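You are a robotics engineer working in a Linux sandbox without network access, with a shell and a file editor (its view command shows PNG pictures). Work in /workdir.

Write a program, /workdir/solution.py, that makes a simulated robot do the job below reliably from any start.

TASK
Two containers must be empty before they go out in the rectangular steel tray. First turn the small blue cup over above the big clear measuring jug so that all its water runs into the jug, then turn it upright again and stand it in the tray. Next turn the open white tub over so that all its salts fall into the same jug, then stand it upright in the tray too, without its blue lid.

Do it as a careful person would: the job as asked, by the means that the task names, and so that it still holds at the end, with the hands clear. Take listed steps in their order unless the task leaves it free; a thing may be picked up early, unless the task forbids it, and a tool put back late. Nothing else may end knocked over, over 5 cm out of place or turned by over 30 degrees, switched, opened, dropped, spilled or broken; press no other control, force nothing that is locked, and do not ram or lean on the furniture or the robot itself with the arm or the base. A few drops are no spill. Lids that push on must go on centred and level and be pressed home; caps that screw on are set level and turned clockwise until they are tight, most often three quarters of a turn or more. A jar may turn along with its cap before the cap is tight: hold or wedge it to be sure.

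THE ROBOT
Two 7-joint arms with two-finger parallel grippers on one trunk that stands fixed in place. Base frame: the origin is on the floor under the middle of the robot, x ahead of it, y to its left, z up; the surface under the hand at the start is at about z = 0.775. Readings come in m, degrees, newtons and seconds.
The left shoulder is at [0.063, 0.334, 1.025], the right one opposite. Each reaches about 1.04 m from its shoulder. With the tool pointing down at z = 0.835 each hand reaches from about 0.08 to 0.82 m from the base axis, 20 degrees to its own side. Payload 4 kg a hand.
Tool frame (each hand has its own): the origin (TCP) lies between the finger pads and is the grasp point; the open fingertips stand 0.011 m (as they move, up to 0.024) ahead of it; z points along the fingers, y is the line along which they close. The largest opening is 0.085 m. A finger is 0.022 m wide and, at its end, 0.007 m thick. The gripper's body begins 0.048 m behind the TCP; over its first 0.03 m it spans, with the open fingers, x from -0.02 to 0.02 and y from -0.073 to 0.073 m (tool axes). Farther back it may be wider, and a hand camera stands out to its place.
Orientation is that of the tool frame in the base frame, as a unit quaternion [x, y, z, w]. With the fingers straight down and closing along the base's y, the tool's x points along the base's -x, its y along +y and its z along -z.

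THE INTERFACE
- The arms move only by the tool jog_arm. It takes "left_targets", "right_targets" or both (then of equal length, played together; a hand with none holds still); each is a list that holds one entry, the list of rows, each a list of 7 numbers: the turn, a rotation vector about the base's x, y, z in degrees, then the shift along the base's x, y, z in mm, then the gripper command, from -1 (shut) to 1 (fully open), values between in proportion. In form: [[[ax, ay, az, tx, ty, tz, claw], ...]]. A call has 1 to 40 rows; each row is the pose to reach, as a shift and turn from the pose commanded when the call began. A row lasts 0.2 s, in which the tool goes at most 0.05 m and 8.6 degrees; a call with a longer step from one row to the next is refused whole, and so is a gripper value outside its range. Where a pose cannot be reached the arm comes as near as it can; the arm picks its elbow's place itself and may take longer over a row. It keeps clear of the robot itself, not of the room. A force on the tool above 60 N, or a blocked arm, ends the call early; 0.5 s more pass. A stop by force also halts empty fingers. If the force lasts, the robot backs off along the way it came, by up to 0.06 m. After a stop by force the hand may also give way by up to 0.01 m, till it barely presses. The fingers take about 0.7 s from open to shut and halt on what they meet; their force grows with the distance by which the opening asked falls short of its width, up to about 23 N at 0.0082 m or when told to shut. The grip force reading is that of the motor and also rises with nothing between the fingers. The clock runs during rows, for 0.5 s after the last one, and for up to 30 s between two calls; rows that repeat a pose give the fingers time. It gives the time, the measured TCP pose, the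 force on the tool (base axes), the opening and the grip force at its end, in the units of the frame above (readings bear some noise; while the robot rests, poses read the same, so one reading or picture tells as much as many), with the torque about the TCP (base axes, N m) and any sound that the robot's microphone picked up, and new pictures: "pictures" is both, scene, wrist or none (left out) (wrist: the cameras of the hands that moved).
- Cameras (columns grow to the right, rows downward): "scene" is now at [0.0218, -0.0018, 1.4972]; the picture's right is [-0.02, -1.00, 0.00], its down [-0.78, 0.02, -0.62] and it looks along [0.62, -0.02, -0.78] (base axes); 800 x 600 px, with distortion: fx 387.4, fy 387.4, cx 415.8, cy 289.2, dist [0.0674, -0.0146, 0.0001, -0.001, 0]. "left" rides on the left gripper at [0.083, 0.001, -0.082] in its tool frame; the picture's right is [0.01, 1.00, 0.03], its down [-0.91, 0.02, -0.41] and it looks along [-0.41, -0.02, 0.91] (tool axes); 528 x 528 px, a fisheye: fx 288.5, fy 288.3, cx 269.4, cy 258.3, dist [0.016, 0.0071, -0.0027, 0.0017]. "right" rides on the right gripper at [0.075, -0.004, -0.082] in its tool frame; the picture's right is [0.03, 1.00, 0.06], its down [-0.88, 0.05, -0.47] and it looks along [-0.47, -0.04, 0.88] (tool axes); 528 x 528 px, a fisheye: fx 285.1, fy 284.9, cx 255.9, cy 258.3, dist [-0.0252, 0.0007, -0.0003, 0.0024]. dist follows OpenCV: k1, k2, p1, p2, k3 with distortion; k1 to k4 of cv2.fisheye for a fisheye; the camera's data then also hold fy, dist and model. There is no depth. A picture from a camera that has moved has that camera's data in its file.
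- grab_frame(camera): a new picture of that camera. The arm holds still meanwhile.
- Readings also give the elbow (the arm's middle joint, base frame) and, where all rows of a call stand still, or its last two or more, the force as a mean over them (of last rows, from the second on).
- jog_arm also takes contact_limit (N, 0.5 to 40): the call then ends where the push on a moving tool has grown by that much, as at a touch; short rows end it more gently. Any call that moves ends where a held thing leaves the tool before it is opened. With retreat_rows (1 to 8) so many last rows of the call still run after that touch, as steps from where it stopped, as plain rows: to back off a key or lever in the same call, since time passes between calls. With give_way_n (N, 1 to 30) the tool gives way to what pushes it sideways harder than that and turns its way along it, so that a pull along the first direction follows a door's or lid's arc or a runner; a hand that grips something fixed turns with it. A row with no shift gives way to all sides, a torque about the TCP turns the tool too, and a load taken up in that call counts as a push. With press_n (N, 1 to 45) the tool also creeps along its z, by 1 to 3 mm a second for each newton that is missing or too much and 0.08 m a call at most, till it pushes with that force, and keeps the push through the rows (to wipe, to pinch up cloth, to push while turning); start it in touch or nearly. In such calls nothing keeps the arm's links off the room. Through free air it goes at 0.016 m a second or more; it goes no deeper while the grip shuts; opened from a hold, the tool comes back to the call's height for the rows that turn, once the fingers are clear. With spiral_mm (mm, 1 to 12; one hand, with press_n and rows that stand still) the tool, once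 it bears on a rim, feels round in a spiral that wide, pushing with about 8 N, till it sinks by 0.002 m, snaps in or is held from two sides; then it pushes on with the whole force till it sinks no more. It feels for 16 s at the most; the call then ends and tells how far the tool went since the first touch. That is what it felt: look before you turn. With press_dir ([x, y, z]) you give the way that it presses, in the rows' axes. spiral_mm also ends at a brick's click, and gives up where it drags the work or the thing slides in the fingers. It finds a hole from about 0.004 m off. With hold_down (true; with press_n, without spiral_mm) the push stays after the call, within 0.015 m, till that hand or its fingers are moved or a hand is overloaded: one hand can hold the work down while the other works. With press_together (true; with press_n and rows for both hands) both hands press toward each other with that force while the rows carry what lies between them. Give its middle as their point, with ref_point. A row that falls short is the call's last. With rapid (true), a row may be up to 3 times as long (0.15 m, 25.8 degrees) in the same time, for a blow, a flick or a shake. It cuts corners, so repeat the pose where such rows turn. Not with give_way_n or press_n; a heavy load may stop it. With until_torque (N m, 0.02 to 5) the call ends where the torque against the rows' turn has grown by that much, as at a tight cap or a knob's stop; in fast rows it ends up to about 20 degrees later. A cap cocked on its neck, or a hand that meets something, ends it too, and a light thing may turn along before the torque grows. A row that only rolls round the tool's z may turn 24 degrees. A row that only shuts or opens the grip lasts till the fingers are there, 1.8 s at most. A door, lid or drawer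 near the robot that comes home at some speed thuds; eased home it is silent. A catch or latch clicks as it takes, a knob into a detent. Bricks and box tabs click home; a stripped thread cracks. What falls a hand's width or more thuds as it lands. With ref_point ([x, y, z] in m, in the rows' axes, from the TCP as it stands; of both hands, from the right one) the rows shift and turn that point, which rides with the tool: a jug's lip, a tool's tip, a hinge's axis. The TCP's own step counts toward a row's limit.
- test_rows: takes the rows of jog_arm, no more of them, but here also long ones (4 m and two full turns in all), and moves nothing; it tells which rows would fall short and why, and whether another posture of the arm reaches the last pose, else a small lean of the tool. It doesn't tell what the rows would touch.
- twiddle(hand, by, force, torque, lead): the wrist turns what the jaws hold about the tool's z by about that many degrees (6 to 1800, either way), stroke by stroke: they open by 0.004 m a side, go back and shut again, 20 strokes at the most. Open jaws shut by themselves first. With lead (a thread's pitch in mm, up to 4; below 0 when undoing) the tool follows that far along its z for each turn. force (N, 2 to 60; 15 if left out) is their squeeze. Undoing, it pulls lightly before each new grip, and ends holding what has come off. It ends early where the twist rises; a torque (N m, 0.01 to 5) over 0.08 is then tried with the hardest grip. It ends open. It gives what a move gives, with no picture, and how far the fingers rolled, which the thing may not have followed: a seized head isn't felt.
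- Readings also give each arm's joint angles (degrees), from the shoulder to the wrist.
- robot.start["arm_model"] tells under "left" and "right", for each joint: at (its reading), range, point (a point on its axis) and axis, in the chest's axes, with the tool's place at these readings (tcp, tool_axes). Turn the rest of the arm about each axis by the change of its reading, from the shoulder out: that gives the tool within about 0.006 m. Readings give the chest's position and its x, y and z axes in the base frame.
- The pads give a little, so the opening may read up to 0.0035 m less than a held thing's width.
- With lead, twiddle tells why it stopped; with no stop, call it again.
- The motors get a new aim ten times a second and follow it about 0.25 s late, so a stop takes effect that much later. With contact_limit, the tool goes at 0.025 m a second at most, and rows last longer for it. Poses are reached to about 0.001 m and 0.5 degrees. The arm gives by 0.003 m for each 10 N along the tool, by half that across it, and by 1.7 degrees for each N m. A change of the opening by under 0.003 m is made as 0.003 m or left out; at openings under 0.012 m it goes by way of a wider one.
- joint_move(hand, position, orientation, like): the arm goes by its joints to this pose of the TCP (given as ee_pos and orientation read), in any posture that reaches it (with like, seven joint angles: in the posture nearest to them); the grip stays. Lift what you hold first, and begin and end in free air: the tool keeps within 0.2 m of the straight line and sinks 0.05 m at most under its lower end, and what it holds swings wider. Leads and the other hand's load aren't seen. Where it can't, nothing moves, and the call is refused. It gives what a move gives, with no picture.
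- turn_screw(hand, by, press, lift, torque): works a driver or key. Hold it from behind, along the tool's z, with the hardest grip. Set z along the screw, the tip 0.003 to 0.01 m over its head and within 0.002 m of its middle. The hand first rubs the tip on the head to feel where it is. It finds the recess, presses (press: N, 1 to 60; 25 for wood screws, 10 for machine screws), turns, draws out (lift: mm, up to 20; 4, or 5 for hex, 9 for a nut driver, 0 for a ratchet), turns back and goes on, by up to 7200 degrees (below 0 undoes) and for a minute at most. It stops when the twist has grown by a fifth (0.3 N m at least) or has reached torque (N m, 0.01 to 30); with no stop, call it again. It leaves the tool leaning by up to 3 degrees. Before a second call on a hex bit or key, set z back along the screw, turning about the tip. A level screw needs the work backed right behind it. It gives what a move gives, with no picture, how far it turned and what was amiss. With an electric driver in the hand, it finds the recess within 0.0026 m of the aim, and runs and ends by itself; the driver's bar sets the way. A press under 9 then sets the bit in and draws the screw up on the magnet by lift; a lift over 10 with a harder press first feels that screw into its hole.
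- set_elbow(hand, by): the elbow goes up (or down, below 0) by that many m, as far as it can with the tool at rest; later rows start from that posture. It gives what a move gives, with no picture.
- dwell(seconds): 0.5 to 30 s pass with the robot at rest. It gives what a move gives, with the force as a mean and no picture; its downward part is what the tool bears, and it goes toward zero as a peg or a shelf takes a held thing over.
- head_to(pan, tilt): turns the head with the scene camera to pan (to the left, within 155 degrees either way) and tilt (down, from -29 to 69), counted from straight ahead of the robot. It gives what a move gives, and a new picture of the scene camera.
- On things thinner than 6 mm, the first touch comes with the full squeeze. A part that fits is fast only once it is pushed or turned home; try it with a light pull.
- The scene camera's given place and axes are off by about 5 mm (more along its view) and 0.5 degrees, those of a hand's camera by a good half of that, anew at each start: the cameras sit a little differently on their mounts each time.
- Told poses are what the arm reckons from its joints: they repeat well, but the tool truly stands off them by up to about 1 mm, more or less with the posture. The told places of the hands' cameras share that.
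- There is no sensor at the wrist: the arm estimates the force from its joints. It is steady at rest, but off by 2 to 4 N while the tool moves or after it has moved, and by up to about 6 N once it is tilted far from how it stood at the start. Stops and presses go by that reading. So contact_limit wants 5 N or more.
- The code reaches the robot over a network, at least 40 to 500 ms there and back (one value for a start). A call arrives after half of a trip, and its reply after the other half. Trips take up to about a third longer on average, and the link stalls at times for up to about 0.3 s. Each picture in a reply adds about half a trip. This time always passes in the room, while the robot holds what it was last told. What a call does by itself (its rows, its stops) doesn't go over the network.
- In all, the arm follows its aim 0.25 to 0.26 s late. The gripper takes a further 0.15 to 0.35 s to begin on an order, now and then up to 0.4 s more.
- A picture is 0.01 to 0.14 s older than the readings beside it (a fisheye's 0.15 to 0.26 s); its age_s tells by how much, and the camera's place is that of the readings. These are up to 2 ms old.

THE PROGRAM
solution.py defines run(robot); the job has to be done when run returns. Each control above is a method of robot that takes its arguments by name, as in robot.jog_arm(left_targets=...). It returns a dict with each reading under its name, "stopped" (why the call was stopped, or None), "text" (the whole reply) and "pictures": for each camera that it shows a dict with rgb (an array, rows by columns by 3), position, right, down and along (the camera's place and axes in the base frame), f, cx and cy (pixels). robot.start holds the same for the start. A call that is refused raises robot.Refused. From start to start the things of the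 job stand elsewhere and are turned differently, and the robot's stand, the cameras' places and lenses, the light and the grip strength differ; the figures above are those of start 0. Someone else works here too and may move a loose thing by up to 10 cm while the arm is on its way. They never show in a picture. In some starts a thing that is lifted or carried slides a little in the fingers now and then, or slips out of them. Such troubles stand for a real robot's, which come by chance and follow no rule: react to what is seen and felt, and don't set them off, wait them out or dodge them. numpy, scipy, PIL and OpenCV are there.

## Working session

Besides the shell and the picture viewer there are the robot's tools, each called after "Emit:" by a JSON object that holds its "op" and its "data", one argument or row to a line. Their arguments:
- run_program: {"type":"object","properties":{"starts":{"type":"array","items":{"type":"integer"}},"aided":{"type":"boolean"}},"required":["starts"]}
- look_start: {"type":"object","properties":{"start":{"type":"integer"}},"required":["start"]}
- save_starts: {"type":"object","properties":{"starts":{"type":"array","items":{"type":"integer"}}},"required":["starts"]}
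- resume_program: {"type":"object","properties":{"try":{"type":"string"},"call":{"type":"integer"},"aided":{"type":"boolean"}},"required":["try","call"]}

Start 0 reads:
clock: 0.0
left_ee_pos: [0.3312, 0.1783, 1.2049]
left_orientation: [0.001, 1.0, 0.001, 0.0]
left_contact_force: [0.0, 0.0, 0.0]
left_torque: [0.0, 0.0, 0.0]
left_opening: 0.0851
left_grip_force: 0.0
left_joint angles: [33.3, 0.4, 4.3, 76.9, 0.0, 102.7, 151.1]
left_elbow: [0.0659, 0.3329, 1.446]
right_ee_pos: [0.3536, -0.1281, 1.2061]
right_orientation: [0.001, 1.0, 0.0, 0.002]
right_contact_force: [0.0, 0.0, 0.0]
right_torque: [0.0, 0.0, 0.0]
right_opening: 0.0851
right_grip_force: 0.0
right_joint angles: [27.8, 7.1, -8.0, 69.5, 1.1, 103.3, 144.5]
right_elbow: [0.1081, -0.3109, 1.4421]
chest position: [0.0001, 0.0001, 1.0247]
chest axes: [[1.0, -0.0003, 0.0], [0.0003, 1.0, 0.0], [0.0, 0.0, 1.0]]
head pan, tilt: [-1.4, 51.5]
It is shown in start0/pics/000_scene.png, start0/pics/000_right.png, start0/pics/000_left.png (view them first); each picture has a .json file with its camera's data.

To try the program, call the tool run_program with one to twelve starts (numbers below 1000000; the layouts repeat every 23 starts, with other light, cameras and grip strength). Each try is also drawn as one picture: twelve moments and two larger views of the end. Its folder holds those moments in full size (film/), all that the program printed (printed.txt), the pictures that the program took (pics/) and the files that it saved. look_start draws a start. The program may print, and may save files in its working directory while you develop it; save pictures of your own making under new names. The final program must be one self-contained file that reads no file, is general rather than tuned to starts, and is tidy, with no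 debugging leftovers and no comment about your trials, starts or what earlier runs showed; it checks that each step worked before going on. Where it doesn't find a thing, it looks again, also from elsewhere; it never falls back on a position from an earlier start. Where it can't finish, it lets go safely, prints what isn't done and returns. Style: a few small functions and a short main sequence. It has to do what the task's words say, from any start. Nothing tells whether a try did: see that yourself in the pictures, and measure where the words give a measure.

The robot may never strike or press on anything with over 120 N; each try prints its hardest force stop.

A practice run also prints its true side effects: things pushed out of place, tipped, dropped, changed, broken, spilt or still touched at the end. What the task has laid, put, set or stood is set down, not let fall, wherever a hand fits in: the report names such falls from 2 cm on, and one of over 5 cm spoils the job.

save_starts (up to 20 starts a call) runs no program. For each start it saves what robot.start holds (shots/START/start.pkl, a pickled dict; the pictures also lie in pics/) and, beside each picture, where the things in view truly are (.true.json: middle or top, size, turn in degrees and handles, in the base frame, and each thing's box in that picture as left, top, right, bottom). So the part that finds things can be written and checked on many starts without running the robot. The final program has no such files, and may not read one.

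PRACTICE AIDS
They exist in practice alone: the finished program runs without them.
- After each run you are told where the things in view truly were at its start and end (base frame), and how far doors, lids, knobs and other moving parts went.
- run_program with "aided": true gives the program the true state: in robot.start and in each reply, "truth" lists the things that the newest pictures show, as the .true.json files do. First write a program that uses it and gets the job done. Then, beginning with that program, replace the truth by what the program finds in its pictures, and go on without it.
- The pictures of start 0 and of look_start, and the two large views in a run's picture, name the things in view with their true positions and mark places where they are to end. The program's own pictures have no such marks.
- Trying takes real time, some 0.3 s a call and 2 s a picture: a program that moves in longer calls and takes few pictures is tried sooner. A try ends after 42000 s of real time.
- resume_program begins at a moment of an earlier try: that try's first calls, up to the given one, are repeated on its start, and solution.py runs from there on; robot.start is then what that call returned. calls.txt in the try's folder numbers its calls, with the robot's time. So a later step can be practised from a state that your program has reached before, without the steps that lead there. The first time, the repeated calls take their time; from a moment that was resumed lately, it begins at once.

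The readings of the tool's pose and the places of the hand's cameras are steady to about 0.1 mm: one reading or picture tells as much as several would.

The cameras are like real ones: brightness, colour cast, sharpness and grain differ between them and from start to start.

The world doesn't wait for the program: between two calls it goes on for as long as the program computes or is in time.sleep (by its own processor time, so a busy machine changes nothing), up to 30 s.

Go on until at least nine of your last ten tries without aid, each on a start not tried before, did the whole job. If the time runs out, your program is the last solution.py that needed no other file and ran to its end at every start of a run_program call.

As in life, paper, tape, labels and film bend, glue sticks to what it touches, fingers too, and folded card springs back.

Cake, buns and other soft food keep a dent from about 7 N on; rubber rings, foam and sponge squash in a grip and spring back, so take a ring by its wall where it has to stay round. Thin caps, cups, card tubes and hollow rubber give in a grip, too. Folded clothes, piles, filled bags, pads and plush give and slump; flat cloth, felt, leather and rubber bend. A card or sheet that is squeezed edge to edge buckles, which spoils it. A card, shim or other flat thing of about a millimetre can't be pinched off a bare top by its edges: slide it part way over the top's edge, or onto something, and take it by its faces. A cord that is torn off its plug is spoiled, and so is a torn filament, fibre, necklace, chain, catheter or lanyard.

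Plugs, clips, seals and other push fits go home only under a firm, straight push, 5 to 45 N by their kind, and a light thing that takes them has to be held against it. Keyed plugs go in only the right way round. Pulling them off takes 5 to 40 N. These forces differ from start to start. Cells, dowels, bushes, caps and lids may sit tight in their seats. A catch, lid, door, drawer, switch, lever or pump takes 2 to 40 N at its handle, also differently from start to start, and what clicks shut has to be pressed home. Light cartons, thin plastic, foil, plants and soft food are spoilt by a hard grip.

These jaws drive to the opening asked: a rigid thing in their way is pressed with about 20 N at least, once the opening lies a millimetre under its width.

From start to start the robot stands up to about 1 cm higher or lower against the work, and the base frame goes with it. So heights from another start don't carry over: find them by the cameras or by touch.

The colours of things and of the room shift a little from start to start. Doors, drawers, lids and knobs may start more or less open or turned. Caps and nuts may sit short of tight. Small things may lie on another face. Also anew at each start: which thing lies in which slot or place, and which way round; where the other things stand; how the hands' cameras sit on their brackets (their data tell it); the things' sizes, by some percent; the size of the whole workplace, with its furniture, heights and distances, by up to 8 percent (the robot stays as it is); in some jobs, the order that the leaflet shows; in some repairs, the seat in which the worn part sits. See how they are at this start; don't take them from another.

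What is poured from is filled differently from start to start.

```bash
cd /workdir; ls -laR . | head -50; cat start0/pics/*.json; nproc; free -g
```

```text
.:
total 16
drwxr-xr-x  4 agent agent 4096 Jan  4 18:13 .
drwxr-xr-x 22 root  root  4096 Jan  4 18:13 ..
drwxr-xr-x  2 agent agent 4096 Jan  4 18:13 pics
drwxr-xr-x  3 agent agent 4096 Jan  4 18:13 start0

./pics:
total 8
drwxr-xr-x 2 agent agent 4096 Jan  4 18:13 .
drwxr-xr-x 4 agent agent 4096 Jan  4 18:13 ..

./start0:
total 12
drwxr-xr-x 3 agent agent 4096 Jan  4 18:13 .
drwxr-xr-x 4 agent agent 4096 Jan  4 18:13 ..
drwxr-xr-x 2 agent agent 4096 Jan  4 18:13 pics

./start0/pics:
total 1328
drwxr-xr-x 2 agent agent   4096 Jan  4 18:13 .
drwxr-xr-x 3 agent agent   4096 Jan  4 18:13 ..
-rw-r--r-- 1 agent agent    275 Jan  1  1970 000_left.json
-rw-r--r-- 1 agent agent 345210 Jan  1  1970 000_left.png
-rw-r--r-- 1 agent agent    277 Jan  1  1970 000_right.json
-rw-r--r-- 1 agent agent 391557 Jan  1  1970 000_right.png
-rw-r--r-- 1 agent agent    278 Jan  1  1970 000_scene.json
-rw-r--r-- 1 agent agent 594056 Jan  1  1970 000_scene.png
{"position": [0.2487, 0.1792, 1.2865], "right": [-0.0112, 0.9996, -0.0257], "down": [0.9099, 0.0209, 0.4145], "along": [0.4148, -0.0186, -0.9097], "f": 288.5, "cx": 269.4, "cy": 258.3, "fy": 288.3, "dist": [0.016, 0.0071, -0.0027, 0.0017], "model": "fisheye", "age_s": 0.237}{"position": [0.2796, -0.1324, 1.2878], "right": [-0.0251, 0.998, -0.0577], "down": [0.8815, 0.0493, 0.4697], "along": [0.4716, -0.0391, -0.8809], "f": 285.1, "cx": 255.9, "cy": 258.3, "fy": 284.9, "dist": [-0.0252, 0.0007, -0.0003, 0.0024], "model": "fisheye", "age_s": 0.221}{"position": [0.0218, -0.0018, 1.4972], "right": [-0.0242, -0.9997, 0.0], "down": [-0.7821, 0.0189, -0.6229], "along": [0.6227, -0.0151, -0.7823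], "f": 387.4, "cx": 415.8, "cy": 289.2, "fy": 387.4, "dist": [0.0674, -0.0146, 0.0001, -0.001, 0], "model": "radial", "age_s": 0.127}2
               total        used        free      shared  buff/cache   available
Mem:               3           0           3           0           0           3
Swap:              0           0           0
```

View /workdir/start0/pics/000_scene.png

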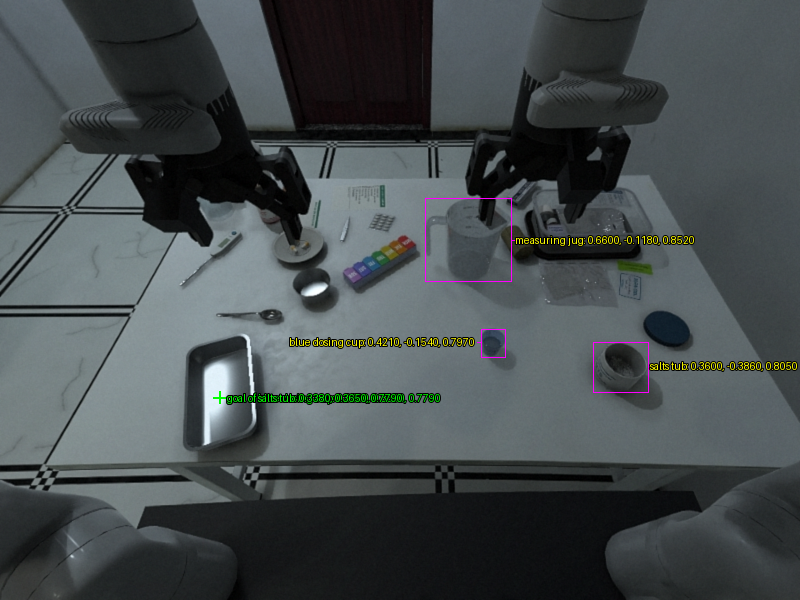

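View /workdir/start0/pics/000_right.png

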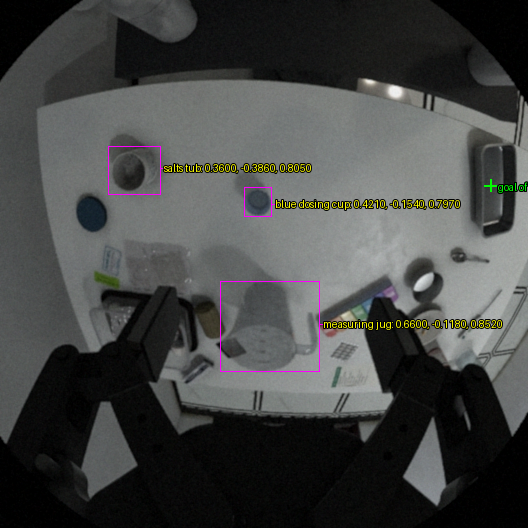

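View /workdir/start0/pics/000_left.png

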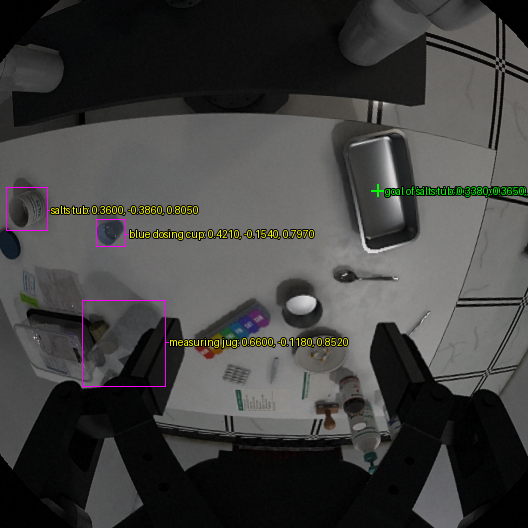

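Emit:
{"op": "save_starts", "data": {
  "starts": [0,1,2,3,4,5,6,7,8,9,10,11,12,13,14,15,16,17,18,19]
}}

```text
shots/0: start.pkl, pics/000_scene.true.json, pics/000_right.true.json, pics/000_left.true.json
shots/1: start.pkl, pics/000_scene.true.json, pics/000_right.true.json, pics/000_left.true.json
shots/2: start.pkl, pics/000_scene.true.json, pics/000_right.true.json, pics/000_left.true.json
shots/3: start.pkl, pics/000_scene.true.json, pics/000_right.true.json, pics/000_left.true.json
shots/4: start.pkl, pics/000_scene.true.json, pics/000_right.true.json, pics/000_left.true.json
shots/5: start.pkl, pics/000_scene.true.json, pics/000_right.true.json, pics/000_left.true.json
shots/6: start.pkl, pics/000_scene.true.json, pics/000_right.true.json, pics/000_left.true.json
shots/7: start.pkl, pics/000_scene.true.json, pics/000_right.true.json, pics/000_left.true.json
shots/8: start.pkl, pics/000_scene.true.json, pics/000_right.true.json, pics/000_left.true.json
shots/9: start.pkl, pics/000_scene.true.json, pics/000_right.true.json, pics/000_left.true.json
shots/10: start.pkl, pics/000_scene.true.json, pics/000_right.true.json, pics/000_left.true.json
shots/11: start.pkl, pics/000_scene.true.json, pics/000_right.true.json, pics/000_left.true.json
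shots/12: start.pkl, pics/000_scene.true.json, pics/000_right.true.json, pics/000_left.true.json
shots/13: start.pkl, pics/000_scene.true.json, pics/000_right.true.json, pics/000_left.true.json
shots/14: start.pkl, pics/000_scene.true.json, pics/000_right.true.json, pics/000_left.true.json
shots/15: start.pkl, pics/000_scene.true.json, pics/000_right.true.json, pics/000_left.true.json
shots/16: start.pkl, pics/000_scene.true.json, pics/000_right.true.json, pics/000_left.true.json
shots/17: start.pkl, pics/000_scene.true.json, pics/000_right.true.json, pics/000_left.true.json
shots/18: start.pkl, pics/000_scene.true.json, pics/000_right.true.json, pics/000_left.true.json
shots/19: start.pkl, pics/000_scene.true.json, pics/000_right.true.json, pics/000_left.true.json
```

```bash
cd /workdir; ls shots/0 shots/0/pics; cat shots/0/pics/000_scene.true.json; echo; python3 -c "
import pickle
d=pickle.load(open('shots/0/start.pkl','rb'))
for k,v in d.items():
    if k=='pictures':
        for c,p in v.items(): print(c,{a:(b if a!='rgb' else b.shape) for a,b in p.items()})
    else: print(k,':',v)
"; python3 -c "import cv2,scipy,numpy,sys;print(cv2.__version__,scipy.__version__,numpy.__version__,sys.version)"; pip list 2>/dev/null
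```

```text
shots/0:
pics
start.pkl

shots/0/pics:
000_left.json
000_left.png
000_left.true.json
000_right.json
000_right.png
000_right.true.json
000_scene.json
000_scene.png
000_scene.true.json
{"time_s": 0.0, "things": [{"name": "blue dosing cup", "centre": [0.421, -0.154, 0.797], "size": [0.047, 0.045, 0.045], "yaw": -179.0, "tilt": 0, "foot_top_z": [0.775, 0.82], "box": [481, 329, 505, 357]}, {"name": "measuring jug", "centre": [0.66, -0.118, 0.852], "size": [0.183, 0.127, 0.153], "yaw": 85.0, "tilt": 0, "foot_top_z": [0.775, 0.928], "handles": [[0.668, -0.033, 0.859]], "box": [425, 198, 511, 281]}, {"name": "dressing tray", "top": [0.338, 0.365, 0.779], "size": [0.182, 0.087], "yaw": 18.0}, {"name": "salts tub", "centre": [0.36, -0.386, 0.805], "size": [0.074, 0.074, 0.059], "yaw": 174.0, "tilt": 0, "foot_top_z": [0.775, 0.834], "box": [593, 342, 648, 392]}]}
stopped : None
text : clock: 0.0
left_ee_pos: [0.3312, 0.1783, 1.2049]
left_orientation: [0.001, 1.0, 0.001, 0.0]
left_contact_force: [0.0, 0.0, 0.0]
left_torque: [0.0, 0.0, 0.0]
left_opening: 0.0851
left_grip_force: 0.0
left_joint angles: [33.3, 0.4, 4.3, 76.9, 0.0, 102.7, 151.1]
left_elbow: [0.0659, 0.3329, 1.446]
right_ee_pos: [0.3536, -0.1281, 1.2061]
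right_orientation: [0.001, 1.0, 0.0, 0.002]
right_contact_force: [0.0, 0.0, 0.0]
right_torque: [0.0, 0.0, 0.0]
right_opening: 0.0851
right_grip_force: 0.0
right_joint angles: [27.8, 7.1, -8.0, 69.5, 1.1, 103.3, 144.5]
right_elbow: [0.1081, -0.3109, 1.4421]
chest position: [0.0001, 0.0001, 1.0247]
chest axes: [[1.0, -0.0003, 0.0], [0.0003, 1.0, 0.0], [0.0, 0.0, 1.0]]
head pan, tilt: [-1.4, 51.5]
clock : 0.0
left_ee_pos : [0.3312, 0.1783, 1.2049]
left_orientation : [0.001, 1.0, 0.001, 0.0]
left_contact_force : [0.0, 0.0, 0.0]
left_torque : [0.0, 0.0, 0.0]
left_opening : 0.0851
left_grip_force : 0.0
left_joint angles : [33.3, 0.4, 4.3, 76.9, 0.0, 102.7, 151.1]
left_elbow : [0.0659, 0.3329, 1.446]
right_ee_pos : [0.3536, -0.1281, 1.2061]
right_orientation : [0.001, 1.0, 0.0, 0.002]
right_contact_force : [0.0, 0.0, 0.0]
right_torque : [0.0, 0.0, 0.0]
right_opening : 0.0851
right_grip_force : 0.0
right_joint angles : [27.8, 7.1, -8.0, 69.5, 1.1, 103.3, 144.5]
right_elbow : [0.1081, -0.3109, 1.4421]
chest position : [0.0001, 0.0001, 1.0247]
chest axes : [[1.0, -0.0003, 0.0], [0.0003, 1.0, 0.0], [0.0, 0.0, 1.0]]
head pan, tilt : [-1.4, 51.5]
scene {'position': array([ 0.0218, -0.0018,  1.4972]), 'right': array([-0.0242, -0.9997,  0.    ]), 'down': array([-0.7821,  0.0189, -0.6229]), 'along': array([ 0.6227, -0.0151, -0.7823]), 'f': 387.4, 'cx': 415.8, 'cy': 289.2, 'fy': 387.4, 'dist': array([ 0.0674, -0.0146,  0.0001, -0.001 ,  0.    ]), 'model': 'radial', 'age_s': 0.127, 'rgb': (600, 800, 3)}
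right {'position': array([ 0.2796, -0.1324,  1.2878]), 'right': array([-0.0251,  0.998 , -0.0577]), 'down': array([0.8815, 0.0493, 0.4697]), 'along': array([ 0.4716, -0.0391, -0.8809]), 'f': 285.1, 'cx': 255.9, 'cy': 258.3, 'fy': 284.9, 'dist': array([-0.0252,  0.0007, -0.0003,  0.0024]), 'model': 'fisheye', 'age_s': 0.221, 'rgb': (528, 528, 3)}
left {'position': array([0.2487, 0.1792, 1.2865]), 'right': array([-0.0112,  0.9996, -0.0257]), 'down': array([0.9099, 0.0209, 0.4145]), 'along': array([ 0.4148, -0.0186, -0.9097]), 'f': 288.5, 'cx': 269.4, 'cy': 258.3, 'fy': 288.3, 'dist': array([ 0.016 ,  0.0071, -0.0027,  0.0017]), 'model': 'fisheye', 'age_s': 0.237, 'rgb': (528, 528, 3)}
arm_model : {'left': {'at': [33.3, 0.42, 4.33, 76.94, 0.03, 102.67, 151.11], 'range': [[-175.0, 175.0], [-126.0, 126.0], [-175.0, 175.0], [2.0, 145.0], [-175.0, 175.0], [-117.0, 117.0], [-175.0, 175.0]], 'point': [[0.06, 0.33, -0.1284], [0.063, 0.3345, 0.0], [0.0677, 0.339, 0.2104], [0.0659, 0.3325, 0.4207], [0.2408, 0.2284, 0.4664], [0.3311, 0.1782, 0.4895], [0.331, 0.1783, 0.3221]], 'axis': [[0.0, 0.0, -1.0], [0.549, 0.8358, 0.0], [0.0061, -0.004, 1.0], [0.4843, 0.8749, 0.0006], [0.8536, -0.4727, 0.2189], [0.4842, 0.8749, 0.0011], [0.0001, 0.0012, -1.0]], 'slides': [False, False, False, False, False, False, False], 'tcp': [0.3311, 0.1784, 0.18], 'tool_axes': [[-1.0, 0.0013, -0.0001], [0.0013, 1.0, 0.0012], [0.0001, 0.0012, -1.0]]}, 'right': {'at': [27.79, 7.11, -8.01, 69.51, 1.1, 103.29, 144.46], 'range': [[-175.0, 175.0], [-126.0, 126.0], [-175.0, 175.0], [2.0, 145.0], [-175.0, 175.0], [-117.0, 117.0], [-175.0, 175.0]], 'point': [[0.06, -0.33, -0.1284], [0.0625, -0.3348, 0.0], [0.0885, -0.3283, 0.2088], [0.1078, -0.3109, 0.4176], [0.2691, -0.1881, 0.4662], [0.3529, -0.1281, 0.4909], [0.3533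, -0.1279, 0.3234]], 'axis': [[0.0, 0.0, 1.0], [-0.4662, 0.8847, 0.0], [-0.1095, -0.0577, -0.9923], [-0.5839, 0.8116, 0.0172], [-0.7918, -0.5647, -0.2326], [-0.5804, 0.8143, -0.0014], [-0.0031, -0.0005, 1.0]], 'slides': [False, False, False, False, False, False, False], 'tcp': [0.3538, -0.1278, 0.1814], 'tool_axes': [[-1.0, 0.001, -0.0031], [0.001, 1.0, 0.0005], [0.0031, 0.0005, -1.0]]}}
4.12.0 1.16.1 2.3.5 3.13.15 (main, Aug  5 2026, 12:25:43) [GCC 15.3.0]
```

Emit:
{"op": "save_starts", "data": {
  "starts": [20,21,22,23,24,25,26,27,28,29,30,31,32,33,34,35,36,37,38,39]
}}

```text
shots/20: start.pkl, pics/000_scene.true.json, pics/000_right.true.json, pics/000_left.true.json
shots/21: start.pkl, pics/000_scene.true.json, pics/000_right.true.json, pics/000_left.true.json
shots/22: start.pkl, pics/000_scene.true.json, pics/000_right.true.json, pics/000_left.true.json
shots/23: start.pkl, pics/000_scene.true.json, pics/000_right.true.json, pics/000_left.true.json
shots/24: start.pkl, pics/000_scene.true.json, pics/000_right.true.json, pics/000_left.true.json
shots/25: start.pkl, pics/000_scene.true.json, pics/000_right.true.json, pics/000_left.true.json
shots/26: start.pkl, pics/000_scene.true.json, pics/000_right.true.json, pics/000_left.true.json
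shots/27: start.pkl, pics/000_scene.true.json, pics/000_right.true.json, pics/000_left.true.json
shots/28: start.pkl, pics/000_scene.true.json, pics/000_right.true.json, pics/000_left.true.json
shots/29: start.pkl, pics/000_scene.true.json, pics/000_right.true.json, pics/000_left.true.json
shots/30: start.pkl, pics/000_scene.true.json, pics/000_right.true.json, pics/000_left.true.json
shots/31: start.pkl, pics/000_scene.true.json, pics/000_right.true.json, pics/000_left.true.json
shots/32: start.pkl, pics/000_scene.true.json, pics/000_right.true.json, pics/000_left.true.json
shots/33: start.pkl, pics/000_scene.true.json, pics/000_right.true.json, pics/000_left.true.json
shots/34: start.pkl, pics/000_scene.true.json, pics/000_right.true.json, pics/000_left.true.json
shots/35: start.pkl, pics/000_scene.true.json, pics/000_right.true.json, pics/000_left.true.json
shots/36: start.pkl, pics/000_scene.true.json, pics/000_right.true.json, pics/000_left.true.json
shots/37: start.pkl, pics/000_scene.true.json, pics/000_right.true.json, pics/000_left.true.json
shots/38: start.pkl, pics/000_scene.true.json, pics/000_right.true.json, pics/000_left.true.json
shots/39: start.pkl, pics/000_scene.true.json, pics/000_right.true.json, pics/000_left.true.json
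```

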